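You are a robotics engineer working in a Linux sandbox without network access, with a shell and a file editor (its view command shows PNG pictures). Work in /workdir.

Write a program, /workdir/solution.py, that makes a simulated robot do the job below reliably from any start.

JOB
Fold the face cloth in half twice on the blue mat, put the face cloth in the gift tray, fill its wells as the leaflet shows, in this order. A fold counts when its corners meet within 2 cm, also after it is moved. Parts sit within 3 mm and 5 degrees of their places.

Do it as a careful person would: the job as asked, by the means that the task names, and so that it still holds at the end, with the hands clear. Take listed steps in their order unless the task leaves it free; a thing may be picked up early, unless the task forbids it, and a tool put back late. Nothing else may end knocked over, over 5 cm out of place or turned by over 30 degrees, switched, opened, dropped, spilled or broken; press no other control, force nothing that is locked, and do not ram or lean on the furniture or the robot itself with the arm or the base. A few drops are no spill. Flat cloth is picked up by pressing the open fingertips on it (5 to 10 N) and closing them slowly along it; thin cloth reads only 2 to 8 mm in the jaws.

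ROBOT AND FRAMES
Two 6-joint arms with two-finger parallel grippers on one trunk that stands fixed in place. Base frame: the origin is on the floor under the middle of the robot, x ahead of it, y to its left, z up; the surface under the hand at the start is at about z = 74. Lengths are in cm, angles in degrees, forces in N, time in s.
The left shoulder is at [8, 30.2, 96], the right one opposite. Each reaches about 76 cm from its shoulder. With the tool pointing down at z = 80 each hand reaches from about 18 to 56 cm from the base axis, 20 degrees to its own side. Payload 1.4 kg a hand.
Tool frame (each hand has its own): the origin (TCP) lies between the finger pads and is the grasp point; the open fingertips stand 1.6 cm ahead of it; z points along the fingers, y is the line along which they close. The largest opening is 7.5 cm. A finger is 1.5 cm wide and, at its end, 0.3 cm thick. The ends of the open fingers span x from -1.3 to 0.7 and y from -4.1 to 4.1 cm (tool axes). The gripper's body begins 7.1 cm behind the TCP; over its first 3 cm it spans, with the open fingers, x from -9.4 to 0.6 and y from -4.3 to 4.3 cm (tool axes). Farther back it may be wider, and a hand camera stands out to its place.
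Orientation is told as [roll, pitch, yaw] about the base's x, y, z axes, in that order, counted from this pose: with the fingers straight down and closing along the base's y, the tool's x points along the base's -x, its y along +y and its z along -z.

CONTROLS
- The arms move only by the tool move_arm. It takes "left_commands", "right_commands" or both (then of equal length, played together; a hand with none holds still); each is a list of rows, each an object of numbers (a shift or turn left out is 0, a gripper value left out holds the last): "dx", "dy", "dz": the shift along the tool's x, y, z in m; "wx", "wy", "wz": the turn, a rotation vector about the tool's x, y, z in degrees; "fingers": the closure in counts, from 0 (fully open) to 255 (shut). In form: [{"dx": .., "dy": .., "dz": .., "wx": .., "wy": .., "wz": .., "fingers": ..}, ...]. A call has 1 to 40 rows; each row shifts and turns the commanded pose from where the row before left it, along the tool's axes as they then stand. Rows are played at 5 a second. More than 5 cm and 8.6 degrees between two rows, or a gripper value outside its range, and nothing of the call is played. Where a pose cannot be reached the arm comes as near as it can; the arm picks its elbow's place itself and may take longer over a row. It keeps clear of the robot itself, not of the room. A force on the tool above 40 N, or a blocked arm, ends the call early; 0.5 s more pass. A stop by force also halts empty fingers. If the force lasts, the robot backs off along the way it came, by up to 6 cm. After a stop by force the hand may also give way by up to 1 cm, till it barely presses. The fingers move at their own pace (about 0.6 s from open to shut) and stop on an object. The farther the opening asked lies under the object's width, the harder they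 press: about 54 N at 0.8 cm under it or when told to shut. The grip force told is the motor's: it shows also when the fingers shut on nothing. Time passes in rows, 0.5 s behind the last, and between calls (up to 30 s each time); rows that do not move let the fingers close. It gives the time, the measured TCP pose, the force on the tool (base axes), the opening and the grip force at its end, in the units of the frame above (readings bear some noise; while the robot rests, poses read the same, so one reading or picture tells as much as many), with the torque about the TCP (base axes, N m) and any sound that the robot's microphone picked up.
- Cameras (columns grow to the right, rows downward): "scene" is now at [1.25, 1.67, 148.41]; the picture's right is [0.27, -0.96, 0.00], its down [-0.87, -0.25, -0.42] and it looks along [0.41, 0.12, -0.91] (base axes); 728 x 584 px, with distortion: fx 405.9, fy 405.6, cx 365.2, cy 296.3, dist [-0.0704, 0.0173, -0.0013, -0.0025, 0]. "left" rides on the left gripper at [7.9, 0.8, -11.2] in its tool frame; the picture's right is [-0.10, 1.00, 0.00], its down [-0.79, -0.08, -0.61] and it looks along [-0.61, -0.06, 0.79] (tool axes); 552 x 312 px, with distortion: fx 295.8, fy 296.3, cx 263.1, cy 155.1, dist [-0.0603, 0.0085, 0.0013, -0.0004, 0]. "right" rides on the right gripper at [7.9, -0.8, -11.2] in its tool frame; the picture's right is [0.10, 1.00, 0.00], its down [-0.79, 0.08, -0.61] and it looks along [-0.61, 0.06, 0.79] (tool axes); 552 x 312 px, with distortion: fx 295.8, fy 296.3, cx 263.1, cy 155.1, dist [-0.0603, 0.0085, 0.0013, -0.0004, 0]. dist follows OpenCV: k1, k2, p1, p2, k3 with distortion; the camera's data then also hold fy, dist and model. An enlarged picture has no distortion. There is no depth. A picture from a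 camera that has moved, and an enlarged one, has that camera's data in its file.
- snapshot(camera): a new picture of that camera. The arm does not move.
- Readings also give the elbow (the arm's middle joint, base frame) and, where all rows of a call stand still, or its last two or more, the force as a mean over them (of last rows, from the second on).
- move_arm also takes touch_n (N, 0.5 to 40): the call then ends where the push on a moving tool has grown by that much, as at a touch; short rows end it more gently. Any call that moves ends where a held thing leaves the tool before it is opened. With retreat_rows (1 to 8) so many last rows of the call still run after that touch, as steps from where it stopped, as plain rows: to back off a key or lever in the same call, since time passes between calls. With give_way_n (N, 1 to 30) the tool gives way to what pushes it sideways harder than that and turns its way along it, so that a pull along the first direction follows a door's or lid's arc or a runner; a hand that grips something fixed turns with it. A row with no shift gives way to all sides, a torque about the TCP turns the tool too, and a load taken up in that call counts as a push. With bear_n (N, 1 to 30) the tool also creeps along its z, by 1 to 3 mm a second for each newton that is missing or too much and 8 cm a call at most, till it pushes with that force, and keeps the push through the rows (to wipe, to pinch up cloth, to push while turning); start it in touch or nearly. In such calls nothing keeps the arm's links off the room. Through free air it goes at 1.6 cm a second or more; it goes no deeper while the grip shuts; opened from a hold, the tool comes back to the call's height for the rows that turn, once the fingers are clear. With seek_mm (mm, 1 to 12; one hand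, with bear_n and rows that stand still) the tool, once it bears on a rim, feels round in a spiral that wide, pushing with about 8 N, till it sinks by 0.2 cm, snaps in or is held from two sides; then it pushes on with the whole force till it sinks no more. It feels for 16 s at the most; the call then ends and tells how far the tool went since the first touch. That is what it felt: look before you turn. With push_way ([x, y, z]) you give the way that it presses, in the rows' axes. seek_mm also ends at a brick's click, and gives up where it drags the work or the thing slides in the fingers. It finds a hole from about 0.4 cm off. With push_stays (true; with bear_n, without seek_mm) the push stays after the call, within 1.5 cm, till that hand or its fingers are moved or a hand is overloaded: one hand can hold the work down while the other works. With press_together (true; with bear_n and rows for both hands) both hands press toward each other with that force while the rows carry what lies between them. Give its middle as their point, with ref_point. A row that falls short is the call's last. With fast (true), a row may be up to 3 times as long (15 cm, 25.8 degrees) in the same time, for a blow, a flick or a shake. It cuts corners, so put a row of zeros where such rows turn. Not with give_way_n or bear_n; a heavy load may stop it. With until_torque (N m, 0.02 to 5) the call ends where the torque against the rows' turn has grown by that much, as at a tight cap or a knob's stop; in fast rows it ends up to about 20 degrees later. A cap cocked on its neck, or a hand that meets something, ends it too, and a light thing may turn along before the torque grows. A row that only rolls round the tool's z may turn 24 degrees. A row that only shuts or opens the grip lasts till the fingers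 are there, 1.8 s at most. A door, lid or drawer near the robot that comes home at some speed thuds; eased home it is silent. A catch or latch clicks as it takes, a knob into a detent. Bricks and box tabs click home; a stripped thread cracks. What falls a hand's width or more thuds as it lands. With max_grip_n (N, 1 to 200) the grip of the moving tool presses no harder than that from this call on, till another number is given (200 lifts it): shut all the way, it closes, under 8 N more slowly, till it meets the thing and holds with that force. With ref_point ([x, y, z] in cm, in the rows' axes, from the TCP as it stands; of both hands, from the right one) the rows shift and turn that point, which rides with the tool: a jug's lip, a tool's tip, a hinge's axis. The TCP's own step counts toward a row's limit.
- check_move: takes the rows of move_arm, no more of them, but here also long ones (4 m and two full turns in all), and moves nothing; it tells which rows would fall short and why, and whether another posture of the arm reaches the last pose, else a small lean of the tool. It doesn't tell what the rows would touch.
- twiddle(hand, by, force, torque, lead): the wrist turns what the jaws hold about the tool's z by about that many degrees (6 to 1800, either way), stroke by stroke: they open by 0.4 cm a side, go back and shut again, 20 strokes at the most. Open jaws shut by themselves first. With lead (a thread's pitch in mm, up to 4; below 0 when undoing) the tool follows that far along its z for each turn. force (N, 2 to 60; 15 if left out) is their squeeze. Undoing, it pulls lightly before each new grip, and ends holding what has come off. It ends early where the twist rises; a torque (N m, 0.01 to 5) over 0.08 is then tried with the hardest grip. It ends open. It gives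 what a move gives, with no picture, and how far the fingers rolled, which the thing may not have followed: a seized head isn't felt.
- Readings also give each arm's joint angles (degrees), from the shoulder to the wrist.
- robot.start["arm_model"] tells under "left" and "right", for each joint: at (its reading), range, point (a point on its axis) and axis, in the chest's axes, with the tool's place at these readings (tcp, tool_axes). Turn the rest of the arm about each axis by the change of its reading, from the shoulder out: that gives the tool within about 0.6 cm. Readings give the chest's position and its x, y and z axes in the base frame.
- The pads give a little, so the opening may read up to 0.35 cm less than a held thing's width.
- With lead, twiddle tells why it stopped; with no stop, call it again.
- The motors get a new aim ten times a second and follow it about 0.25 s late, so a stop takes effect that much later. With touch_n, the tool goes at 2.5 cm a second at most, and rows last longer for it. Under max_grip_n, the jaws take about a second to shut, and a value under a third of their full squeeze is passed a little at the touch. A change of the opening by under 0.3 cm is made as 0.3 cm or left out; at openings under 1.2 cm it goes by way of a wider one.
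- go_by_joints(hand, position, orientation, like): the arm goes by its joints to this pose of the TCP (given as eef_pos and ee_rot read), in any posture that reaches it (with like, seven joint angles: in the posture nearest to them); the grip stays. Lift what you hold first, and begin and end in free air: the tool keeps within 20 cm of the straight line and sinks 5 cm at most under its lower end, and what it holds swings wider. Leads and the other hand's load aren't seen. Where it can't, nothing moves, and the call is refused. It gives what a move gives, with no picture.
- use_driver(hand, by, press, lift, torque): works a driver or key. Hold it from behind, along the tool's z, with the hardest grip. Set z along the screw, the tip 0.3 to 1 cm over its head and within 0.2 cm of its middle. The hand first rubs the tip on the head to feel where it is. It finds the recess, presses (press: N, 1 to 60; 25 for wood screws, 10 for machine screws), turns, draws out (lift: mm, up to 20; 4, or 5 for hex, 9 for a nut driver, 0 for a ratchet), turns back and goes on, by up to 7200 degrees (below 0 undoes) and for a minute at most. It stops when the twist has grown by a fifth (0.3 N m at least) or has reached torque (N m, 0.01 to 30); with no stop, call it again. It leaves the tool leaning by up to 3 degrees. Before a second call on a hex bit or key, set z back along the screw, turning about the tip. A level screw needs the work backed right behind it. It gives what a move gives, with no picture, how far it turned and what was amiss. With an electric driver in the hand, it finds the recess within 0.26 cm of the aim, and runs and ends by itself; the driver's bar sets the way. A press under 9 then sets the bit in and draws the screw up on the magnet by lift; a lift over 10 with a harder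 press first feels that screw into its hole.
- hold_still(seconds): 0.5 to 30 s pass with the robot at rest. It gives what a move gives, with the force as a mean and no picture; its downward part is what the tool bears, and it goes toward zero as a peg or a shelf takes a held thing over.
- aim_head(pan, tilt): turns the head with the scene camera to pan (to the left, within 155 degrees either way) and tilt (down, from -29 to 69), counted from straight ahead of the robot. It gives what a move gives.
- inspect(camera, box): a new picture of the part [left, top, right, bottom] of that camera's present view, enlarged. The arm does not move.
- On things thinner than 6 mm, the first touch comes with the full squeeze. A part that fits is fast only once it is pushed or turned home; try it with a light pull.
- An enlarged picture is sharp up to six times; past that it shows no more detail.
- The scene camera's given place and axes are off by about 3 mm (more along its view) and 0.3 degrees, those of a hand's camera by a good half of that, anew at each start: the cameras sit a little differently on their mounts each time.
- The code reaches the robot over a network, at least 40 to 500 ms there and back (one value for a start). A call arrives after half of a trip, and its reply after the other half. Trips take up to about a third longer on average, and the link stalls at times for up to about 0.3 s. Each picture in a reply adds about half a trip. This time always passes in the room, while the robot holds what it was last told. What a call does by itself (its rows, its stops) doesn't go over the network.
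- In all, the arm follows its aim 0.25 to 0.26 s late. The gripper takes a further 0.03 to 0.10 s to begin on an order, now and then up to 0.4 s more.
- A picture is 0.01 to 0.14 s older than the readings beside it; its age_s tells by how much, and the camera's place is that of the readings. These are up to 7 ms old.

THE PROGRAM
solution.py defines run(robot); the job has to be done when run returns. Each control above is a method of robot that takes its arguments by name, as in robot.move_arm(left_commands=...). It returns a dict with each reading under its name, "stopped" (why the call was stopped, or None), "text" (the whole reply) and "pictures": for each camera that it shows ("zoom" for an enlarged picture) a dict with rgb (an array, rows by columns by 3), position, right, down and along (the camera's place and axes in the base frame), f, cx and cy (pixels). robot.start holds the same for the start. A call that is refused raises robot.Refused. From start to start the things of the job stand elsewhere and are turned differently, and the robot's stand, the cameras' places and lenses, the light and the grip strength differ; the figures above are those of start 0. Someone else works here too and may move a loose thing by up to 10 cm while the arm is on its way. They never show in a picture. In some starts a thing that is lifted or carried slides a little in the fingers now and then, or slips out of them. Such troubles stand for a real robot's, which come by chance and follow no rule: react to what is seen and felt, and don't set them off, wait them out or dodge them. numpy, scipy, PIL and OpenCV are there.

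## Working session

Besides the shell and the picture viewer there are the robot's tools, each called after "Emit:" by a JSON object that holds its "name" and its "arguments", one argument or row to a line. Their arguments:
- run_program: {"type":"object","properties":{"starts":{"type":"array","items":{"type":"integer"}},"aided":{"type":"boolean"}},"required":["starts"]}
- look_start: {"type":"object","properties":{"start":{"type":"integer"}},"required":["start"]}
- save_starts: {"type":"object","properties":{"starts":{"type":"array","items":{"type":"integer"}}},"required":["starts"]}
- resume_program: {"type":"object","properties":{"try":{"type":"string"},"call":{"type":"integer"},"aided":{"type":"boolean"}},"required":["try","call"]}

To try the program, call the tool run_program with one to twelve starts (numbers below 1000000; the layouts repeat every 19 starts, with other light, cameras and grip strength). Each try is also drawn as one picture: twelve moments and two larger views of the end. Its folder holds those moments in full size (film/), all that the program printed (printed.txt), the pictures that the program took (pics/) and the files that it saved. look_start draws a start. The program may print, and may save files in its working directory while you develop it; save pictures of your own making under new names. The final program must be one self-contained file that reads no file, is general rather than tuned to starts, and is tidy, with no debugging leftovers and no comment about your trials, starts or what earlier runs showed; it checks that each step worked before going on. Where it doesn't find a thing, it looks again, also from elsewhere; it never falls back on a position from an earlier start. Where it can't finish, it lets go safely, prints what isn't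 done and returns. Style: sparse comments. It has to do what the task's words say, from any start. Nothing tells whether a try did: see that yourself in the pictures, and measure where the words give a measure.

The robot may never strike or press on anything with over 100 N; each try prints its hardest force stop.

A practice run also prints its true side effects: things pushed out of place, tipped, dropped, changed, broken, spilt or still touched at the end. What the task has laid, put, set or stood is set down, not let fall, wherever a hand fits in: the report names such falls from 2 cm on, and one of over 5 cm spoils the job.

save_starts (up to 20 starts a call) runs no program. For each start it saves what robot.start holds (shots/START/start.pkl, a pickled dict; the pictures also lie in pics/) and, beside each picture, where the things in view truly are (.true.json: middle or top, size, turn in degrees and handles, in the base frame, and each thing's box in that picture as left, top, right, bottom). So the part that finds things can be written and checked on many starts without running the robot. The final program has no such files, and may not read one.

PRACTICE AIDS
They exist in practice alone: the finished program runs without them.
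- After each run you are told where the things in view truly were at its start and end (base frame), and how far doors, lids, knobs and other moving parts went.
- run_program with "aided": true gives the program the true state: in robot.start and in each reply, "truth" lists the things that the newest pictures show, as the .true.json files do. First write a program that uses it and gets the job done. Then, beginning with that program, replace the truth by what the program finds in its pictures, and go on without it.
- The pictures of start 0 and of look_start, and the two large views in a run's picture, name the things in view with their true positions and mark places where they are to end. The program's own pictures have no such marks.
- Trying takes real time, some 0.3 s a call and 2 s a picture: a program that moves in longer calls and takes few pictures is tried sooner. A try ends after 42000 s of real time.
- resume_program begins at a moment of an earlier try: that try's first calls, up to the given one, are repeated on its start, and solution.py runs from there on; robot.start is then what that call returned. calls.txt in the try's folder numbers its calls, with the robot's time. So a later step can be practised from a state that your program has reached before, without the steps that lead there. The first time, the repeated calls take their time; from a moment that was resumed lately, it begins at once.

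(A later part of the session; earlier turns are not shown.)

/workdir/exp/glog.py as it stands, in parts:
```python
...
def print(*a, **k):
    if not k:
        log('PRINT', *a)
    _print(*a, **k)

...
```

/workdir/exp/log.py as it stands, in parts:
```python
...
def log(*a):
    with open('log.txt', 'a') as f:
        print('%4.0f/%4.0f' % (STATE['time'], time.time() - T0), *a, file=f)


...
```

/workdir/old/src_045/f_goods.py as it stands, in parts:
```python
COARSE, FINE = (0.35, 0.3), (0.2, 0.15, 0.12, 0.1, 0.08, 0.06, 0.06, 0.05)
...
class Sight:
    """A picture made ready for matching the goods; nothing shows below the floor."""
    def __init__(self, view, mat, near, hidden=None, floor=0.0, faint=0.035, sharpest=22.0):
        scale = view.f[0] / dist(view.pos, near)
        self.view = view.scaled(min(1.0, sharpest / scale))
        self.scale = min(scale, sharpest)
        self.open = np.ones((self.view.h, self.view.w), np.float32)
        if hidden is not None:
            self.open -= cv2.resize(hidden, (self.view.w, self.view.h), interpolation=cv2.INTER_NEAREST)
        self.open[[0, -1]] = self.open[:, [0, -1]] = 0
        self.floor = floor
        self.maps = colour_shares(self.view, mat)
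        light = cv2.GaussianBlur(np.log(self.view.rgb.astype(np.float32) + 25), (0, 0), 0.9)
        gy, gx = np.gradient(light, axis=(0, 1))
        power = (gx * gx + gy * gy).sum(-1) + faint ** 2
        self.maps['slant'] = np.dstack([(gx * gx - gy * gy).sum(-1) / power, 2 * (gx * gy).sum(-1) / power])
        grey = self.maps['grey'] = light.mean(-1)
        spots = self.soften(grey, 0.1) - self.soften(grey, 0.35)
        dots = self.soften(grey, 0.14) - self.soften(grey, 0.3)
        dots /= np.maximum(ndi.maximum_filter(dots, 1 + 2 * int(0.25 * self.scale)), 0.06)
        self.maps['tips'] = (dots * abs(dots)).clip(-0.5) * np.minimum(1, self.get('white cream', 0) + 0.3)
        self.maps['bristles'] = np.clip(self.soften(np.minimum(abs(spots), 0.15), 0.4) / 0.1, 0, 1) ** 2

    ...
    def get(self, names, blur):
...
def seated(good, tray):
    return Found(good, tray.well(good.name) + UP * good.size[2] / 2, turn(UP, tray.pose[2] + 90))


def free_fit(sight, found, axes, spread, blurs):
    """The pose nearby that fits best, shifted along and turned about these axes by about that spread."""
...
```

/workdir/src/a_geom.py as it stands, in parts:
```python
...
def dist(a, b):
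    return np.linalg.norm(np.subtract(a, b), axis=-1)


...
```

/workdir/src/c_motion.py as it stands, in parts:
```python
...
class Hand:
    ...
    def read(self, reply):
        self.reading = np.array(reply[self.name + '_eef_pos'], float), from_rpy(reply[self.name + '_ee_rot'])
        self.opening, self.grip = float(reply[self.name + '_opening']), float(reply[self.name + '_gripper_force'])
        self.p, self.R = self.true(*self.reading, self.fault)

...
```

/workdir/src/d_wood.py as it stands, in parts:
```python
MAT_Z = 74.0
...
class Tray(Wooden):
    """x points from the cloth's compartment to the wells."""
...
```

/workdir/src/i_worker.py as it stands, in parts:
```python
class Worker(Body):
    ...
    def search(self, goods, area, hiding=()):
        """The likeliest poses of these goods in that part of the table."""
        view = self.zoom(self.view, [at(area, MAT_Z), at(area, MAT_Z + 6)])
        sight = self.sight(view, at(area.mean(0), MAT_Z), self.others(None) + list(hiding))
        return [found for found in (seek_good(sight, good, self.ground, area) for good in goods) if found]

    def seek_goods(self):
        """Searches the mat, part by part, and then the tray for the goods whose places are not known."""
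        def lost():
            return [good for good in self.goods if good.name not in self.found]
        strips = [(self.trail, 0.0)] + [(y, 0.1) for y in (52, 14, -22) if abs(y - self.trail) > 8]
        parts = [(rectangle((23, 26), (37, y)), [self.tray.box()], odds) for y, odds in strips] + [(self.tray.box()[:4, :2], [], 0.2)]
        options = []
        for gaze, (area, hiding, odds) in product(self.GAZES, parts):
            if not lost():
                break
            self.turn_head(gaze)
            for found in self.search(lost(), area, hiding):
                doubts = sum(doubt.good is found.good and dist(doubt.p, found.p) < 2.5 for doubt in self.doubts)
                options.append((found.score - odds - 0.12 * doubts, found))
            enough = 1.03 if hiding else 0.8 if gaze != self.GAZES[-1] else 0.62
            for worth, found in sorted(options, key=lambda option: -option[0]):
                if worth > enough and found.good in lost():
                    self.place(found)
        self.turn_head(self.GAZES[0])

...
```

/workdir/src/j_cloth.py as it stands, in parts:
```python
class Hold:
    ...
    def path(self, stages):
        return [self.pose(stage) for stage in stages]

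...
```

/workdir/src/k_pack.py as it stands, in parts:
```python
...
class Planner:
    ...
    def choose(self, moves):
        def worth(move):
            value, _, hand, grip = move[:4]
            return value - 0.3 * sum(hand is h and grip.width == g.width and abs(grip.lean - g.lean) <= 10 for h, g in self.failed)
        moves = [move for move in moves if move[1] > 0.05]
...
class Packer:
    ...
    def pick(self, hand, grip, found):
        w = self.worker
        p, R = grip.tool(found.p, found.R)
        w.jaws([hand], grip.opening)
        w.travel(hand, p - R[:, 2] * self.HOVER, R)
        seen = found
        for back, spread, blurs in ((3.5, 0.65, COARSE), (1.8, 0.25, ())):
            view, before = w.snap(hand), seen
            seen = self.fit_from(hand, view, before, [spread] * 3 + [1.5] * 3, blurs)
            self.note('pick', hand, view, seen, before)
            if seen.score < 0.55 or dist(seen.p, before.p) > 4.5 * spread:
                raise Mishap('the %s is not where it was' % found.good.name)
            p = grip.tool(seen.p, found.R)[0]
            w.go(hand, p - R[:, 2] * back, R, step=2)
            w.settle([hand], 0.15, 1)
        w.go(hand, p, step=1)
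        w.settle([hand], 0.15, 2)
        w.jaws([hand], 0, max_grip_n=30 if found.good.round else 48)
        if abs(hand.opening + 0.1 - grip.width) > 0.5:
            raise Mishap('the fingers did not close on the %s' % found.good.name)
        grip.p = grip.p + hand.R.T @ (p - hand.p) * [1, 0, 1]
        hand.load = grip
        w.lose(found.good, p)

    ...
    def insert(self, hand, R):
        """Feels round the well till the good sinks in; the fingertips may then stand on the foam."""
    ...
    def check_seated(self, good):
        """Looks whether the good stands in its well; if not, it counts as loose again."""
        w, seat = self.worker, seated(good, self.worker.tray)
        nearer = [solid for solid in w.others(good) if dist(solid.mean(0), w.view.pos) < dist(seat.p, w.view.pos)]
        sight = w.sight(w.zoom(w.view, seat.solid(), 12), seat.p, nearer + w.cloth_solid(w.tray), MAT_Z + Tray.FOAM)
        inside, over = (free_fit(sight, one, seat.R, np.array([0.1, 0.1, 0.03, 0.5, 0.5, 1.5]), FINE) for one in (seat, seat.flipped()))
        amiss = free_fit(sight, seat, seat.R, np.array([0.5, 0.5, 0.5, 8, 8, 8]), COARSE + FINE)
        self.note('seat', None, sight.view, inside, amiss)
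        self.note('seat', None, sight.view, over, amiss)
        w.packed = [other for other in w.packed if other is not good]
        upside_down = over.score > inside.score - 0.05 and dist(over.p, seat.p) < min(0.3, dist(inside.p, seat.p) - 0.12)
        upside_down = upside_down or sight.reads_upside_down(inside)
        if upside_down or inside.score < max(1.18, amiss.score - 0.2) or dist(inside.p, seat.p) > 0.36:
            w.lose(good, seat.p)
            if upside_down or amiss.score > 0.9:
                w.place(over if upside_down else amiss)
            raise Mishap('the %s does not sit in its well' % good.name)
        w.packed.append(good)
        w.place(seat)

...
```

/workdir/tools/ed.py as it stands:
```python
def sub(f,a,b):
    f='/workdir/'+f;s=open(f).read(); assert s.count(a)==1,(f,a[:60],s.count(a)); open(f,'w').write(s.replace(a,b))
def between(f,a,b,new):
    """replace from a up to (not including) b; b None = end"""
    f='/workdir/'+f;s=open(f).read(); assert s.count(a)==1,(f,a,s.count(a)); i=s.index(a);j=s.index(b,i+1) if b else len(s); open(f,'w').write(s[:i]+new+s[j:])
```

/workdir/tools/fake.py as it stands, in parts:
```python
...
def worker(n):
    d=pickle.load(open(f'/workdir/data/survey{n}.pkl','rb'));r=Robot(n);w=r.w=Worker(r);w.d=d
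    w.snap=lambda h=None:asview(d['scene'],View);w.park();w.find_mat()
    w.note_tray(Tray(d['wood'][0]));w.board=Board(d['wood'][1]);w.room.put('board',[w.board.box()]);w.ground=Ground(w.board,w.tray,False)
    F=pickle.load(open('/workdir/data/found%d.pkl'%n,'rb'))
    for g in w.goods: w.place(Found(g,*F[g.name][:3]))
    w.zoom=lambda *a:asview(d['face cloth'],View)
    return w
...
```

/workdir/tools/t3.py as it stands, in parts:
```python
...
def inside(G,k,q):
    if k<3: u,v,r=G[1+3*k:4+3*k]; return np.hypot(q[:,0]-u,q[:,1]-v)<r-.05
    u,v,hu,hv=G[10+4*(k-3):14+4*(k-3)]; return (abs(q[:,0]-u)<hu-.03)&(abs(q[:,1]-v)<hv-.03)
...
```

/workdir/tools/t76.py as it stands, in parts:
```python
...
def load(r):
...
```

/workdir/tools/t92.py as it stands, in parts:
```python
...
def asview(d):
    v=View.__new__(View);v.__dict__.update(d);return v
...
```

```bash
cd /workdir && grep -H "PLAN" data/r0[34]*/log.txt | grep -v "tilt [0-9] s" | sed 's/data\///; s/\/log.txt:/ /' | cut -c1-175 | awk '{print}' | grep -v "soap.*tilt 9[0-9]\|soap.*tilt 8[0-9]" | head -60; grep -h "PLAN brush" data/r04[67]*/log.txt | grep -o "tilt [0-9] s[0-9.]*" | sort -k3 | awk '{print $3}' | tr '\n' ' '
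```

```text
r031_140  318/1002 PLAN fizzer [46.4 60.1 76.1] tilt 18 s1.34 [46.6 59.9 76.1] t21 y124.0 -> left yaw 60 lean 20 w3.8 fit 0.9 [32.5  9.  75.6]
r031_143  430/1256 PLAN brush [44.3 47.6 76.3] tilt 11 s1.43 [44.5 48.3 76.4] t10 y105.0 -> left yaw 285 lean 10 w2.6 fit 1.0 [30.8 21.  75.8]
r031_146  528/1429 PLAN bottle [29.6 30.7 75.6] tilt 90 s1.02 [29.7 30.3 75.6] t90 y-2.0 -> left yaw -93 lean -35 w3.2 fit 1.0 [32.5  9.  77.8]
r031_147  239/ 813 PLAN tin [37.9 34.5 75.9] tilt 15 s1.34 [38.4 34.9 75.9] t16 y85.0 -> left yaw 75 lean 10 w4.6 fit 1.0 [35.5  9.  75.4]
r031_147  419/1177 PLAN bottle [52.  39.3 75.6] tilt 90 s1.12 [52.4 39.6 75.6] t90 y-98.0 -> left yaw -7 lean 15 w3.2 fit 1.0 [32.5  9.  75.6]
r031_147  468/1254 PLAN bottle [31.7  8.9 75.6] tilt 90 s1.03 [32.   9.2 75.6] t90 y-120.0 -> right yaw 151 lean 40 w3.2 fit 1.0 [41.5  6.  77.8]
r031_147  498/1357 PLAN bottle [31.7  8.9 75.6] tilt 90 s1.03 [32.   9.2 75.6] t90 y-120.0 -> right yaw 151 lean 40 w3.2 fit 1.0 [41.5  6.  77.8]
r031_147  547/1471 PLAN bottle [31.7  8.9 75.6] tilt 90 s1.03 [32.   9.2 75.6] t90 y-120.0 -> right yaw 151 lean 40 w3.2 fit 1.0 [41.5  6.  77.8]
r038_276  793/3255 PLAN fizzer [33.5 20.7 75.9] tilt 90 s1.21 [32.6 20.8 75.9] t91 y-60.0 -> left yaw 29 lean -40 w3.8 fit 0.7 [37.5 21.  75.6]
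r038_278  362/1925 PLAN fizzer [31.2 69.4 76.2] tilt 23 s1.33 [31.9 69.5 76.1] t23 y-31.0 -> left yaw 15 lean 10 w3.8 fit 1.0 [33.5 21.  75.6]
r038_279  536/2462 PLAN bottle [30.  30.6 75.6] tilt 90 s1.04 [29.7 30.3 75.6] t90 y-2.0 -> left yaw -93 lean -35 w3.2 fit 1.0 [32.5  9.  77.8]
r038_280  288/1768 PLAN tin [38.1 34.7 75.9] tilt 15 s1.30 [38.4 34.9 75.9] t16 y85.0 -> left yaw 75 lean 10 w4.6 fit 1.0 [35.5  9.  75.4]
r038_283  349/2056 PLAN fizzer [24.6 70.3 76.1] tilt 19 s1.33 [25.2 70.7 76.1] t23 y-118.0 -> left yaw 90 lean 20 w3.8 fit 1.0 [38.5 12.  75.6]
r038_283  372/2125 PLAN fizzer [24.6 70.2 76.2] tilt 20 s1.32 [25.2 70.7 76.1] t23 y-118.0 -> left yaw 90 lean 40 w3.8 fit 1.0 [38.5 12.  75.6]
r038_283  393/2208 PLAN fizzer [24.6 70.2 76.2] tilt 20 s1.33 [25.2 70.7 76.1] t23 y-118.0 -> left yaw 90 lean 20 w3.8 fit 1.0 [38.5 12.  75.6]
r038_283  421/2280 PLAN fizzer [24.6 70.2 76.2] tilt 20 s1.32 [25.2 70.7 76.1] t23 y-118.0 -> left yaw 315 lean -20 w3.8 fit 0.9 [38.5 12.  75.6]
r038_283  453/2429 PLAN fizzer [24.6 70.3 76.2] tilt 20 s1.31 [25.2 70.7 76.1] t23 y-118.0 -> left yaw 90 lean 40 w3.8 fit 1.0 [38.5 12.  75.6]
r038_283  508/2576 PLAN fizzer [ 37.1 -19.5  75.9] tilt 89 s0.43 [25.2 70.7 76.1] t23 y-118.0 -> right yaw 66 lean 45 w3.8 fit 1.0 [41.5 12.  75.6]
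r038_283  621/2901 PLAN fizzer [ 36.6 -19.4  75.9] tilt 90 s0.41 [25.2 70.7 76.1] t23 y-118.0 -> right yaw 65 lean 45 w3.8 fit 1.0 [41.5 12.  75.6]
r038_283  835/3424 PLAN fizzer [ 36.4 -19.4  75.9] tilt 88 s0.39 [25.2 70.7 76.1] t23 y-118.0 -> right yaw -114 lean -45 w3.8 fit 0.9 [38.5 12.  75.6]
r038_283  893/3599 PLAN fizzer [ 37.2 -19.7  75.9] tilt 86 s0.51 [25.2 70.7 76.1] t23 y-118.0 -> right yaw -110 lean -40 w3.8 fit 1.0 [38.5 12.  75.6]
r039_286  430/1961 PLAN brush [42.2 43.3 76.3] tilt 10 s1.56 [42.6 43.8 76.4] t10 y56.0 -> left yaw 56 lean 10 w2.6 fit 1.0 [32.5  9.  75.8]
r039_288  274/1472 PLAN tin [25.3 39.1 76.1] tilt 21 s1.36 [24.7 39.6 76. ] t21 y166.0 -> left yaw 90 lean 10 w4.6 fit 1.0 [32.5  9.  75.4]
r039_288  363/1736 PLAN fizzer [33.6 60.3 76. ] tilt 19 s1.36 [33.1 61.  76.1] t20 y176.0 -> left yaw 90 lean 10 w3.8 fit 1.0 [32.5  9.  75.6]
r039_293  391/1978 PLAN fizzer [19.4 56.7 76.2] tilt 29 s1.33 [20.2 55.8 76.2] t32 y-132.0 -> left yaw 135 lean 10 w3.8 fit 1.0 [32.5  9.  75.6]
r039_293  632/2661 PLAN soap [42.7 56.9 77. ] tilt 13 s1.30 [43.4 55.9 77. ] t13 y-76.0 -> left yaw 103 lean 10 w2.4 fit 1.0 [32.5  9.  76.3]
r039_294  266/1340 PLAN fizzer [18.4 61.8 76.1] tilt 21 s1.34 [18.1 61.1 76.1] t21 y58.0 -> left yaw 0 lean 10 w3.8 fit 1.0 [35.5 18.  75.6]
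r039_294  423/1830 PLAN soap [30.2 71.5 76.9] tilt 12 s1.21 [29.8 70.7 77. ] t13 y80.0 -> left yaw 80 lean 20 w2.4 fit 1.0 [35.5 18.  76.3]
r039_295  409/1893 PLAN brush [45.2 49.5 76.3] tilt 11 s1.51 [44.5 48.3 76.4] t10 y105.0 -> left yaw 105 lean 10 w2.6 fit 1.0 [37.2 21.  75.8]
r039_298  430/1917 PLAN bottle [29.6 29.9 75.6] tilt 90 s1.00 [29.7 30.3 75.6] t90 y-3.0 -> left yaw -93 lean -35 w3.2 fit 1.0 [32.5  9.  77.8]
r039_301  373/1607 PLAN brush [43.1 36.9 76.2] tilt 10 s1.52 [43.2 37.1 76.3] t9 y-54.0 -> left yaw 306 lean 10 w2.6 fit 0.9 [32.5  9.  75.8]
r039_302  272/1332 PLAN fizzer [24.3 70.9 76.1] tilt 21 s1.31 [25.2 70.7 76.1] t23 y-118.0 -> left yaw 90 lean 20 w3.8 fit 1.0 [35.5 15.  75.6]
r039_303  323/1673 PLAN tin [43.2 39.5 75.9] tilt 16 s1.35 [43.2 39.1 75.9] t17 y92.0 -> left yaw 75 lean 10 w4.6 fit 1.0 [35.5  9.  75.4]
r039_303  405/1915 PLAN fizzer [18.3 55.9 76.1] tilt 23 s1.33 [18.3 55.4 76.1] t24 y65.0 -> left yaw 0 lean 10 w3.8 fit 1.0 [32.5  9.  75.6]
r039_303  596/2459 PLAN soap [47.6 58.7 77. ] tilt 13 s1.35 [47.5 58.2 77. ] t14 y-136.0 -> left yaw 42 lean 30 w2.4 fit 0.9 [32.5  9.  76.3]
r046_438  410/1624 PLAN brush [43.1 44.2 76.3] tilt 11 s1.58 [42.6 43.8 76.4] t10 y56.0 -> left yaw 56 lean 10 w2.6 fit 1.0 [32.5  9.  75.8]
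r046_440  290/1489 PLAN tin [24.3 39.4 76. ] tilt 20 s1.35 [24.7 39.6 76. ] t21 y166.0 -> left yaw 90 lean 10 w4.6 fit 1.0 [32.5  9.  75.4]
r046_440  417/1962 PLAN tin [30.  -6.3 79.4] tilt 90 s0.68 [20.3 35.9 75.4] t0 y-156.0 -> right yaw 65 lean 45 w4.6 fit 0.6 [32.5  9.  75.4]
r046_440  467/2183 PLAN tin [ 25.1 -17.1  79.4] tilt 90 s0.81 [20.3 35.9 75.4] t0 y-156.0 -> right yaw 434 lean 10 w2.8 fit 0.8 [35.5  9.  76.3]
r046_442  362/1658 PLAN fizzer [20.6 67.8 76. ] tilt 18 s1.34 [20.2 68.6 76.1] t19 y-158.0 -> left yaw 345 lean 10 w3.8 fit 1.0 [32.5 12.  75.6]
r046_444  355/1469 PLAN fizzer [47.9 60.1 76. ] tilt 20 s1.37 [46.6 59.9 76.1] t21 y124.0 -> left yaw 90 lean 30 w3.8 fit 1.0 [32.5  9.  75.6]
r046_444  509/1800 PLAN brush [30.4 39.5 76.4] tilt 15 s1.39 [29.2 39.3 76.4] t10 y116.0 -> left yaw 295 lean 10 w2.6 fit 0.9 [32.5  9.  75.8]
r046_445  342/1572 PLAN fizzer [19.6 56.2 76.2] tilt 29 s1.31 [20.2 55.8 76.2] t32 y-132.0 -> left yaw 135 lean 10 w3.8 fit 1.0 [32.5  9.  75.6]
r046_445  564/2102 PLAN soap [42.8 56.6 76.9] tilt 13 s1.29 [43.4 55.9 77. ] t13 y-76.0 -> left yaw 102 lean 10 w2.4 fit 1.0 [32.5  9.  76.3]
r046_446  329/1508 PLAN fizzer [18.3 61.2 76.1] tilt 21 s1.38 [18.1 61.1 76.1] t21 y58.0 -> left yaw 0 lean 10 w3.8 fit 1.0 [35.5 18.  75.6]
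r046_446  479/1872 PLAN soap [30.  70.7 76.9] tilt 13 s1.28 [29.8 70.7 77. ] t13 y80.0 -> left yaw 80 lean 20 w2.4 fit 1.0 [35.5 18.  76.3]
r046_447  604/2197 PLAN bottle [39.8 20.6 75.6] tilt 90 s1.10 [40.3 20.6 75.6] t90 y-90.0 -> left yaw 0 lean 10 w3.2 fit 1.0 [36.5 21.  75.6]
r046_447  650/2299 PLAN bottle [36.  20.6 75.6] tilt 90 s1.09 [36.5 20.7 75.6] t90 y162.0 -> left yaw 75 lean -35 w3.2 fit 1.0 [36.5 21.  77.8]
r046_447  731/2527 PLAN brush [44.  48.2 76.3] tilt 10 s1.48 [44.5 48.4 76.4] t10 y105.0 -> left yaw 285 lean 10 w2.6 fit 1.0 [30.5 21.  75.8]
r047_449  426/2363 PLAN fizzer [31.5 69.3 76.1] tilt 23 s1.34 [31.9 69.5 76.1] t23 y-31.0 -> left yaw 15 lean 10 w3.8 fit 1.0 [33.8 21.  75.6]
r047_450  494/2511 PLAN bottle [29.9 30.3 75.6] tilt 90 s1.04 [29.7 30.3 75.6] t90 y-2.0 -> left yaw -93 lean -35 w3.2 fit 1.0 [32.5  9.  77.8]
r047_451  283/1586 PLAN tin [38.5 35.3 75.9] tilt 14 s1.35 [38.4 34.9 75.9] t16 y85.0 -> left yaw 75 lean 10 w4.6 fit 1.0 [35.5  9.  75.4]
r047_451  513/2330 PLAN brush [26.  38.1 76.4] tilt 11 s1.49 [25.9 37.6 76.3] t9 y70.0 -> left yaw 70 lean 10 w2.6 fit 1.0 [35.5  9.  75.8]
r047_453  581/2844 PLAN brush [ 39.7 -19.   76.6] tilt 10 s0.08 [ 40.1 -19.2  76.2] t0 y-87.0 WELL[ 0 -1] -> right yaw 92 lean -10 w2.6 fit 0.1 [32.5  6.  75.8]
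r047_453  678/3138 PLAN brush [ 39.7 -19.   77.3] tilt 11 s1.35 [ 40.  -19.1  76.2] t0 y-86.0 WELL[-1  1] -> left yaw 272 lean 20 w2.6 fit 0.2 [32.5  9.  75.8]
r047_453  773/3504 PLAN brush [ 39.6 -18.4  77.3] tilt 13 s1.11 [ 39.8 -18.4  76.2] t0 y-87.0 WELL[-1  1] -> left yaw 272 lean 20 w2.6 fit 0.2 [32.5  9.  75.8]
r047_454  354/1965 PLAN fizzer [25.2 69.7 76.1] tilt 22 s1.34 [25.2 70.7 76.1] t23 y-118.0 -> left yaw 90 lean 20 w3.8 fit 1.0 [35.5 15.  75.6]
r047_455  263/1756 PLAN tin [43.1 39.  76. ] tilt 18 s1.28 [43.2 39.1 75.9] t17 y92.0 -> left yaw 60 lean 10 w4.6 fit 0.9 [32.5  9.  75.4]
r047_455  346/2014 PLAN fizzer [18.2 55.1 76.1] tilt 23 s1.36 [18.3 55.4 76.1] t24 y65.0 -> left yaw 0 lean 10 w3.8 fit 1.0 [32.5  9.  75.6]
r047_455  581/3249 PLAN brush [19.5 40.6 76.9] tilt 155 s0.74 [ 35.  -33.7  76.2] t0 y67.0 WELL[-2  0] -> left yaw 1 lean -40 w2.6 fit 0.6 [35.5  9.  77.6]
s1.30 s1.34 s1.35 s1.38 s1.40 s1.40 s1.40 s1.40 s1.41 s1.41 s1.42 s1.43 s1.44 s1.48 s1.48 s1.48 s1.49 s1.49 s1.50 s1.51 s1.51 s1.52 s1.52 s1.52 s1.52 s1.53 s1.54 s1.54 s1.55 s1.55 s1.55 s1.56 s1.56 s1.56 s1.56 s1.56 s1.57 s1.57 s1.58 s1.58 s1.61 s1.65 s1.65 s1.68 
```

```bash
cd /workdir && python3 - <<'E'
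import glob,re,numpy as np,collections
S=collections.defaultdict(list)
for f in sorted(glob.glob('data/r04*/log.txt')+glob.glob('data/r039*/log.txt')):
    L=[l for l in open(f) if ' seat ' in l]
    for a,b in zip(L[::2],L[1::2]):
        m=re.search(r'seat (\w+) in ([-\d.]+) \(([\d.]+)\) free ([-\d.]+) d\[([^\]]*)\] t(\d+) \[([^\]]*)\] t(\d+) y\S+( WELL\[[^\]]*\])?',a)
        n=re.search(r'seat (\w+) in ([-\d.]+) \(([\d.]+)\)',b)
        if not m: continue
        z=float(m[7].split()[2]);ok=m[9] and abs(z-dict(tin=75.9,fizzer=76.1,bottle=78.3,brush=76.2,soap=76.8)[m[1]])<.25 and int(m[8])<5
        S[m[1],bool(ok)].append((float(m[2]),float(m[3]),float(m[4]),float(n[2]),float(n[3]),f[5:13],m[7],m[8],m[9]))
for k,v in sorted(S.items()):
    v.sort()
    if k[1]:
        a=np.array([x[:5] for x in v]);print(k,len(v),'lowest',[(x[0],x[5]) for x in v[:5]],'max dist',np.sort(a[:,1])[-3:],'free-in',np.sort(a[:,2]-a[:,0])[-3:].round(2))
    else:
        for x in v: print(k,x)
E
```

```text
('bottle', True) 68 lowest [(1.27, 'r039_302'), (1.27, 'r047_453'), (1.28, 'r039_301'), (1.28, 'r046_437'), (1.29, 'r039_286')] max dist [1.8 2.6 2.8] free-in [0.03 0.03 0.04]
('brush', True) 70 lowest [(1.02, 'r047_455'), (1.11, 'r047_453'), (1.14, 'r047_453'), (1.17, 'r047_453'), (1.21, 'r047_453')] max dist [2.6 2.6 3.3] free-in [0.18 0.19 0.2 ]
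('fizzer', True) 68 lowest [(1.35, 'r046_443'), (1.36, 'r046_448'), (1.36, 'r046_443'), (1.37, 'r046_446'), (1.37, 'r046_448')] max dist [1.8 1.8 2.1] free-in [0.02 0.02 0.03]
('soap', True) 33 lowest [(1.23, 'r039_286'), (1.23, 'r046_441'), (1.27, 'r046_445'), (1.27, 'r046_446'), (1.27, 'r039_294')] max dist [1.9 1.9 2. ] free-in [0.08 0.09 0.1 ]
('tin', True) 68 lowest [(1.34, 'r039_296'), (1.35, 'r047_455'), (1.35, 'r046_438'), (1.35, 'r039_303'), (1.35, 'r047_449')] max dist [2.2 2.3 2.5] free-in [0.03 0.03 0.04]
```

```bash
cd /workdir && python3 - <<'E'
import sys; sys.path.insert(0,'tools')
from ed import *
sub('src/f_goods.py',"np.minimum(1, self.get('white cream', 0) + 0.3)","np.minimum(1, self.get('white cream wood', 0) + 0.6)")
E
cat > tools/t139.py <<'E'
"""seat scores on empty wells"""
exec(open('/workdir/tools/fake.py').read())
from multiprocessing import Pool
def one(n):
    w=worker(n);d=w.d;v=asview(d['gift tray'],View);out=[]
    for g in w.goods:
        seat=seated(g,w.tray);s=Sight(v,w.mat,seat.p,None,MAT_Z+Tray.FOAM)
        a=free_fit(s,seat,seat.R,np.array([0.1,0.1,0.03,0.5,0.5,1.5]),FINE);b=free_fit(s,seat,seat.R,np.array([0.5,0.5,0.5,8,8,8]),COARSE+FINE)
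        out.append((a.score,b.score))
    return out
print(pickle.load(open('/workdir/data/survey0.pkl','rb')).keys())
with Pool(2) as P: o=np.array(P.map(one,range(19)))
print(o.max(0).round(2).T,o.mean(0).round(2).T)
E
python3 tools/t139.py
```

```text
dict_keys(['truth', 'scene', 'goods', 'face cloth', 'gift tray', 'bath oil bottle', 'balm tin', 'bath fizzer', 'lilac soap', 'nail brush', 'fix', 'wood'])
[[0.7 0.6 0.2 0.5 0.4]
 [0.8 0.8 0.6 0.7 0.6]] [[0.6 0.6 0.1 0.4 0.3]
 [0.8 0.7 0.6 0.6 0.4]]
```

```bash
cd /workdir && python3 - <<'E'
import sys; sys.path.insert(0,'tools')
from ed import *
sub('src/k_pack.py',"inside.score < max(1.18, amiss.score - 0.2) or dist(inside.p, seat.p) > 0.36","inside.score < max(0.95, amiss.score - 0.27) or dist(inside.p, seat.p) > 0.42")
sub('src/k_pack.py',"for back, spread, blurs in ((3.5, 0.65, COARSE), (1.8, 0.25, ())):","for back, spread, blurs, enough in ((3.5, 0.65, COARSE, 0.48), (1.8, 0.25, (), 0.38)):")
sub('src/k_pack.py',"seen.score < 0.55 or","seen.score < enough or")
sub('src/k_pack.py',"return value - 0.3 * sum(","return value - 0.5 * sum(")
sub('src/i_worker.py',"options.append((found.score - odds - 0.12 * doubts, found))","options.append((found.score - odds - 0.12 * doubts * (found.score < 1.15), found))")
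E
cat tools/t132.py; for r in 045 046 047; do python3 tools/t132.py $r; done
```

```text
"""ridge transfer, stage by stage: corners (along the diagonal, across, z) relative to the hand"""
import sys,re,glob,pickle,numpy as np
np.set_printoptions(precision=1,suppress=True,linewidth=250,floatmode='fixed',sign=' ')
C=lambda l:np.array(eval(re.search(r'\[\[[-\d.,\[\]]+\]\]',l)[0]))
P=lambda l:np.array(re.search(r' [lr]\[([-\d. ]+)\] e',l)[1].split(),float)
for r in sorted(sum((glob.glob('/workdir/data/r%s*'%n) for n in sys.argv[1:]),[])):
    L=open(r+'/log.txt').read().split('\n')
    st={}
    with open(r+'/state.pkl','rb') as f:
        while True:
            try: st.update(pickle.load(f))
            except EOFError: break
    _,ahead,side=list(st.values())[0]
    i=[k for k,l in enumerate(L) if '== fold_twice' in l][0]
    order=np.argsort(C(L[i])[:,2]);a=np.radians(ahead+45*side);M=np.array([[np.cos(a),np.sin(a),0],[-np.sin(a),np.cos(a),0],[0,0,1]])
    for k,l in enumerate(L):
        if k>i and 'max_grip_n bear_n' in l and re.search(r' (10|11)r',l):
            p0=P(L[k-1]);o=np.r_[p0[:2],74]
            rows=[x for x in L[k:k+6] if '[[' in x and ' e[' in x]
            hang=[x for x in rows if P(x)[2]>88]
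            print(r[-7:],re.search(r' [lr]\[',l)[0][1],'z %.1f'%p0[2],re.search(r'Fz\S+',L[k-1])[0],re.search(r' o\d\.\d+',l)[0],'dh',(M@(P(l)-p0))[:2],'c1',M@(C(L[k-1])[order[0]]-o),'closed',*[M@x for x in (C(l)-C(L[k-1]))[order[[0,1,3]]]],'hang z',(C(hang[0])[order,2]-P(hang[0])[2]) if hang else '')
045_418 r z 76.9 Fz11  o1.39 dh [ 0.4  0.1] c1 [-4.5  0.9  0.3] closed [-0.1 -0.3  0.4] [ 0.5 -0.1  1.9] [ 0.5  0.1  1.3] hang z [-4.6 -2.9 -2.0 -1.3]
045_419 l z 76.5 Fz10  o1.43 dh [-0.6  0.1] c1 [-4.7  1.5  0.4] closed [-0.6 -1.5  0.1] [-0.6 -0.9  0.6] [-0.3 -0.0  1.6] hang z [-2.6 -1.0  1.0  1.1]
045_421 r z 76.7 Fz9  o1.35 dh [-0.1  0.1] c1 [-5.1  1.0  0.3] closed [-0.5 -0.5  0.7] [ 0.1  0.1  2.0] [ 0.2 -0.2  1.5] hang z [-4.2 -2.9 -2.0 -1.4]
045_422 r z 76.9 Fz10  o1.41 dh [-0.2  0.1] c1 [-5.2  0.8  0.3] closed [-0.6 -0.4  0.2] [-0.2 -0.9  1.3] [ 0.2 -0.7  1.4] hang z [-4.8 -3.4 -2.4 -1.5]
045_424 r z 76.6 Fz9  o1.31 dh [-0.1  0.1] c1 [-5.2  0.3  0.3] closed [-0.6 -0.6  0.8] [ 0.1  0.6  1.9] [ 0.4  0.5  1.4] hang z [-4.1 -2.4 -1.4 -1.1]
045_426 r z 76.8 Fz10  o2.69 dh [-0.1  0.1] c1 [-5.4  0.5  0.4] closed [-0.2 -1.4 -0.1] [ 0.3 -1.2  1.7] [-0.0 -0.9  0.8] hang z [-4.4 -2.6 -2.3 -1.5]
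045_429 r z 77.0 Fz11  o1.46 dh [-0.1  0.2] c1 [-4.9  0.7  0.4] closed [-0.1 -2.1 -0.1] [-0.2 -0.8  0.9] [ 0.1  0.1  1.2] hang z [-5.6 -3.6 -1.9 -1.8]
045_431 r z 76.5 Fz11  o0.91 dh [ 0.1  0.9] c1 [-6.5  0.8  0.4] closed [-0.2 -1.5  0.0] [ 0.0 -1.8  0.0] [-0.1  0.5 -0.1] hang z 
045_431 r z 76.5 Fz10  o1.22 dh [-0.0  0.8] c1 [-6.5  0.4  0.4] closed [-0.3 -0.4  0.0] [-0.1  0.3  1.3] [ 0.1  0.1  0.8] hang z [-18.0  -2.9  -2.7  -2.4]
045_432 r z 77.4 Fz11  o1.37 dh [-0.2  0.3] c1 [-4.9  1.0  0.3] closed [-0.3 -1.9  0.1] [-0.1 -1.3  0.8] [-0.1  0.6  0.1] hang z [-4.2 -4.3 -3.3 -2.0]
045_434 l z 76.1 Fz10  o1.30 dh [-0.0 -0.1] c1 [-5.7  0.9  0.4] closed [-0.2 -1.2 -0.1] [-0.2 -0.8  0.7] [ 0.3 -0.3  1.3] hang z [-2.4 -0.2  1.2  1.8]
045_435 l z 76.7 Fz10  o1.30 dh [ 0.4 -0.3] c1 [-5.4  0.9  0.4] closed [-0.2 -0.9  0.0] [ 0.5 -1.5  0.2] [ 0.7 -0.6  1.9] hang z [-3.1 -1.2  0.7  1.7]
045_436 l z 76.3 Fz10  o1.38 dh [-0.2  0.2] c1 [-5.1  0.3  0.3] closed [-0.1 -1.6  0.0] [-0.1 -0.9  1.2] [ 0.1  0.2  1.4] hang z [-2.7 -0.6  0.2  0.7]
046_437 l z 76.7 Fz12  o1.27 dh [ 0.1 -0.1] c1 [-5.9  0.5  0.4] closed [-0.5  0.4  0.0] [-0.2  0.2  0.4] [ 0.5 -0.2  2.4] hang z [-4.0 -2.0  0.8  2.4]
046_438 l z 76.4 Fz14  o1.29 dh [-0.2 -0.1] c1 [-5.9 -0.4  0.4] closed [-0.7  0.1  0.1] [-0.2  0.1  1.4] [-0.1  0.1  1.3] hang z [-3.9 -0.4  0.6  1.1]
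046_439 l z 76.6 Fz13  o1.43 dh [ 0.4 -0.1] c1 [-5.9  0.7  0.4] closed [ 0.4  0.1  1.3] [ 1.1 -1.0  1.9] [ 1.2 -0.3  2.1] hang z [-1.5  0.3  1.3  2.3]
046_440 r z 76.6 Fz13  o1.20 dh [-0.1  0.4] c1 [-4.9  0.0  0.3] closed [-0.7  0.3  0.1] [-0.5  0.1  0.4] [ 0.1  0.1  1.1] hang z 
046_440 r z 76.6 Fz12  o1.46 dh [-0.2 -0.2] c1 [-5.4 -0.5  0.4] closed [ 0.1  0.9  1.8] [-0.0  0.1  2.2] [ 0.5 -0.5  1.6] hang z [-4.1 -2.6 -2.4 -1.3]
046_441 r z 76.6 Fz13  o1.26 dh [-0.3  0.2] c1 [-5.6  0.6  0.3] closed [-0.7  0.6  0.6] [-0.1  0.3  1.2] [-0.0 -0.1  1.5] hang z [-7.5 -4.0 -2.1 -1.5]
046_442 l z 76.7 Fz12  o1.22 dh [-0.1 -0.1] c1 [-5.3  0.4  0.3] closed [-0.7 -0.3  0.8] [-0.1 -0.4  1.2] [ 0.3 -0.6  1.8] hang z 
046_442 r z 76.7 Fz14  o1.33 dh [ 0.4 -0.0] c1 [-5.5 -0.1  0.3] closed [ 0.4  0.8  1.0] [ 0.9  0.2  2.2] [ 0.8  0.1  1.6] hang z [-4.0 -2.6 -1.5 -1.0]
046_443 r z 77.1 Fz13  o1.30 dh [-0.2  0.3] c1 [-5.3  0.7  0.4] closed [-0.4 -1.6 -0.1] [-0.3 -0.7  0.8] [ 0.1 -0.2  0.1] hang z [-5.7 -3.9 -1.7 -2.6]
046_444 r z 76.8 Fz13  o1.29 dh [-0.2  0.1] c1 [-6.5  0.1  0.3] closed [-0.8  0.3  0.0] [-0.6 -0.2  0.2] [-0.2 -0.8  1.4] hang z [-6.7 -5.0 -2.6 -1.4]
046_445 r z 76.9 Fz13  o1.40 dh [-0.2  0.1] c1 [-6.1 -0.4  0.4] closed [-0.6  0.1  0.2] [-0.3 -0.4  1.0] [-0.1 -0.6  1.4] hang z [-5.6 -4.5 -2.8 -2.1]
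046_446 l z 76.5 Fz14  o1.19 dh [ 0.4 -0.3] c1 [-6.0 -0.3  0.4] closed [-0.1 -0.2  0.1] [ 0.5 -0.1  0.9] [ 0.8 -0.3  2.1] hang z 
046_446 l z 76.4 Fz12  o1.41 dh [-0.2 -0.3] c1 [-5.6 -0.5  0.4] closed [-0.6 -0.1  1.5] [-0.2  0.1  2.2] [ 0.1 -0.1  1.6] hang z [-1.3  0.1  0.5  1.2]
046_447 l z 76.3 Fz13  o1.35 dh [-0.1 -0.2] c1 [-4.9 -0.3  0.4] closed [-0.7  0.6  0.1] [-0.2 -1.0  0.9] [ 0.0 -0.8  1.3] hang z [-3.6 -1.0  0.0  1.0]
046_448 r z 77.0 Fz14  o1.29 dh [ 0.4 -0.1] c1 [-5.0 -0.7  0.4] closed [-0.1  0.4 -0.1] [ 0.4  0.1  0.6] [ 1.0 -0.1  1.9] hang z [-18.1  -1.6  -1.1   1.2]
047_449 l z 76.7 Fz10  o1.32 dh [-0.2  0.1] c1 [-4.8  0.6  0.3] closed [-0.2 -1.6  0.7] [-0.1 -0.8  1.1] [-0.1  0.1  1.0] hang z [-2.0 -0.5  0.4  0.9]
047_450 r z 77.1 Fz10  o1.26 dh [-0.2 -0.1] c1 [-5.2  0.1  0.3] closed [-0.0  0.3  1.4] [ 0.1  0.2  1.6] [ 0.2  0.2  1.3] hang z 
047_450 r z 77.1 Fz12  o1.29 dh [-0.2  0.1] c1 [-5.2 -0.1  0.4] closed [-0.1  0.4  1.8] [-0.2  0.3  1.8] [-0.0  0.6  1.4] hang z [-3.7 -3.3 -2.4 -1.7]
047_451 r z 76.9 Fz9  o1.40 dh [-0.1  0.1] c1 [-4.8  0.3  0.3] closed [-0.5 -1.1  0.5] [ 0.1  0.8  1.8] [ 0.2  0.2  1.4] hang z [-5.0 -2.8 -2.1 -1.5]
047_452 l z 76.8 Fz12  o1.17 dh [-0.2 -0.1] c1 [-5.3  1.5  0.3] closed [-0.9 -0.8  0.1] [-0.4 -1.2  0.1] [-0.0 -1.0  1.5] hang z 
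047_452 l z 76.9 Fz11  o1.35 dh [-0.2 -0.2] c1 [-5.4  0.7  0.3] closed [-0.5 -1.0  1.6] [-0.3 -0.7  1.8] [ 0.3 -0.3  1.7] hang z [-3.2 -0.8  0.0  0.6]
047_453 l z 76.5 Fz11  o1.27 dh [-0.4 -0.3] c1 [-5.3 -0.0  0.3] closed [-0.7 -1.4  0.2] [-0.6 -0.7  0.6] [-0.2 -0.6  1.4] hang z 
047_453 l z 76.6 Fz10  o1.43 dh [-0.6 -0.1] c1 [-5.1 -0.2  0.3] closed [-0.9 -0.6  1.1] [-0.4 -0.3  2.2] [-0.1 -0.4  1.7] hang z [-1.7 -0.4  1.2  1.2]
047_454 l z 76.8 Fz9  o1.29 dh [ 0.4 -0.1] c1 [-5.2  1.0  0.4] closed [ 0.0 -0.1  0.0] [ 0.5 -0.9  0.4] [ 0.5 -1.1  0.7] hang z 
047_454 l z 76.8 Fz11  o1.44 dh [ 0.3 -0.1] c1 [-5.0  1.1  0.4] closed [ 0.1 -1.5 -0.1] [ 0.4 -1.3  0.6] [ 0.5 -0.6  1.3] hang z [-3.2 -0.8  0.7  0.7]
047_455 l z 76.5 Fz10  o1.30 dh [-0.2 -0.1] c1 [-5.5 -0.3  0.3] closed [-0.7  0.4  0.0] [-0.3 -0.1  0.2] [ 0.3  0.4  1.6] hang z 
047_455 l z 76.5 Fz9  o1.33 dh [-0.1 -0.1] c1 [-5.5  0.1  0.3] closed [-0.5  0.5  0.6] [-0.3  0.4  0.5] [ 0.2  0.3  1.6] hang z [-3.3 -0.7  0.8  1.2]
047_459 r z 76.8 Fz10  o1.43 dh [-0.2  0.1] c1 [-5.5  0.8  0.4] closed [-0.6  0.4 -0.1] [-0.0 -0.2  1.1] [ 0.2  0.2  1.3] hang z [-5.9 -3.2 -2.1 -1.6]
047_460 r z 76.5 Fz11  o1.41 dh [-0.2 -0.1] c1 [-5.1  0.3  0.4] closed [-0.0  0.4  1.6] [ 0.1 -0.3  1.5] [ 0.4  0.0  1.9] hang z [-3.4 -2.9 -1.1 -0.4]
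047_462 r z 76.9 Fz9  o1.32 dh [-0.1  0.2] c1 [-5.2  0.1  0.4] closed [-0.2 -1.6 -0.1] [ 0.4 -1.5  0.8] [ 0.1 -0.2  1.2] hang z [-5.1 -3.5 -2.0 -1.8]
047_463 r z 77.1 Fz10  o1.38 dh [-0.2  0.2] c1 [-5.1  0.6  0.3] closed [-0.5 -1.6  0.1] [-0.2 -0.5  1.7] [-0.0  0.3  0.8] hang z [-5.0 -3.3 -2.4 -2.3]
047_467 r z 77.0 Fz9  o1.33 dh [-0.1  0.0] c1 [-5.2  0.3  0.3] closed [-0.5 -0.8  0.0] [ 0.1 -0.1  1.6] [ 0.1 -0.1  0.8] hang z [-6.5 -3.5 -2.3 -2.3]
```

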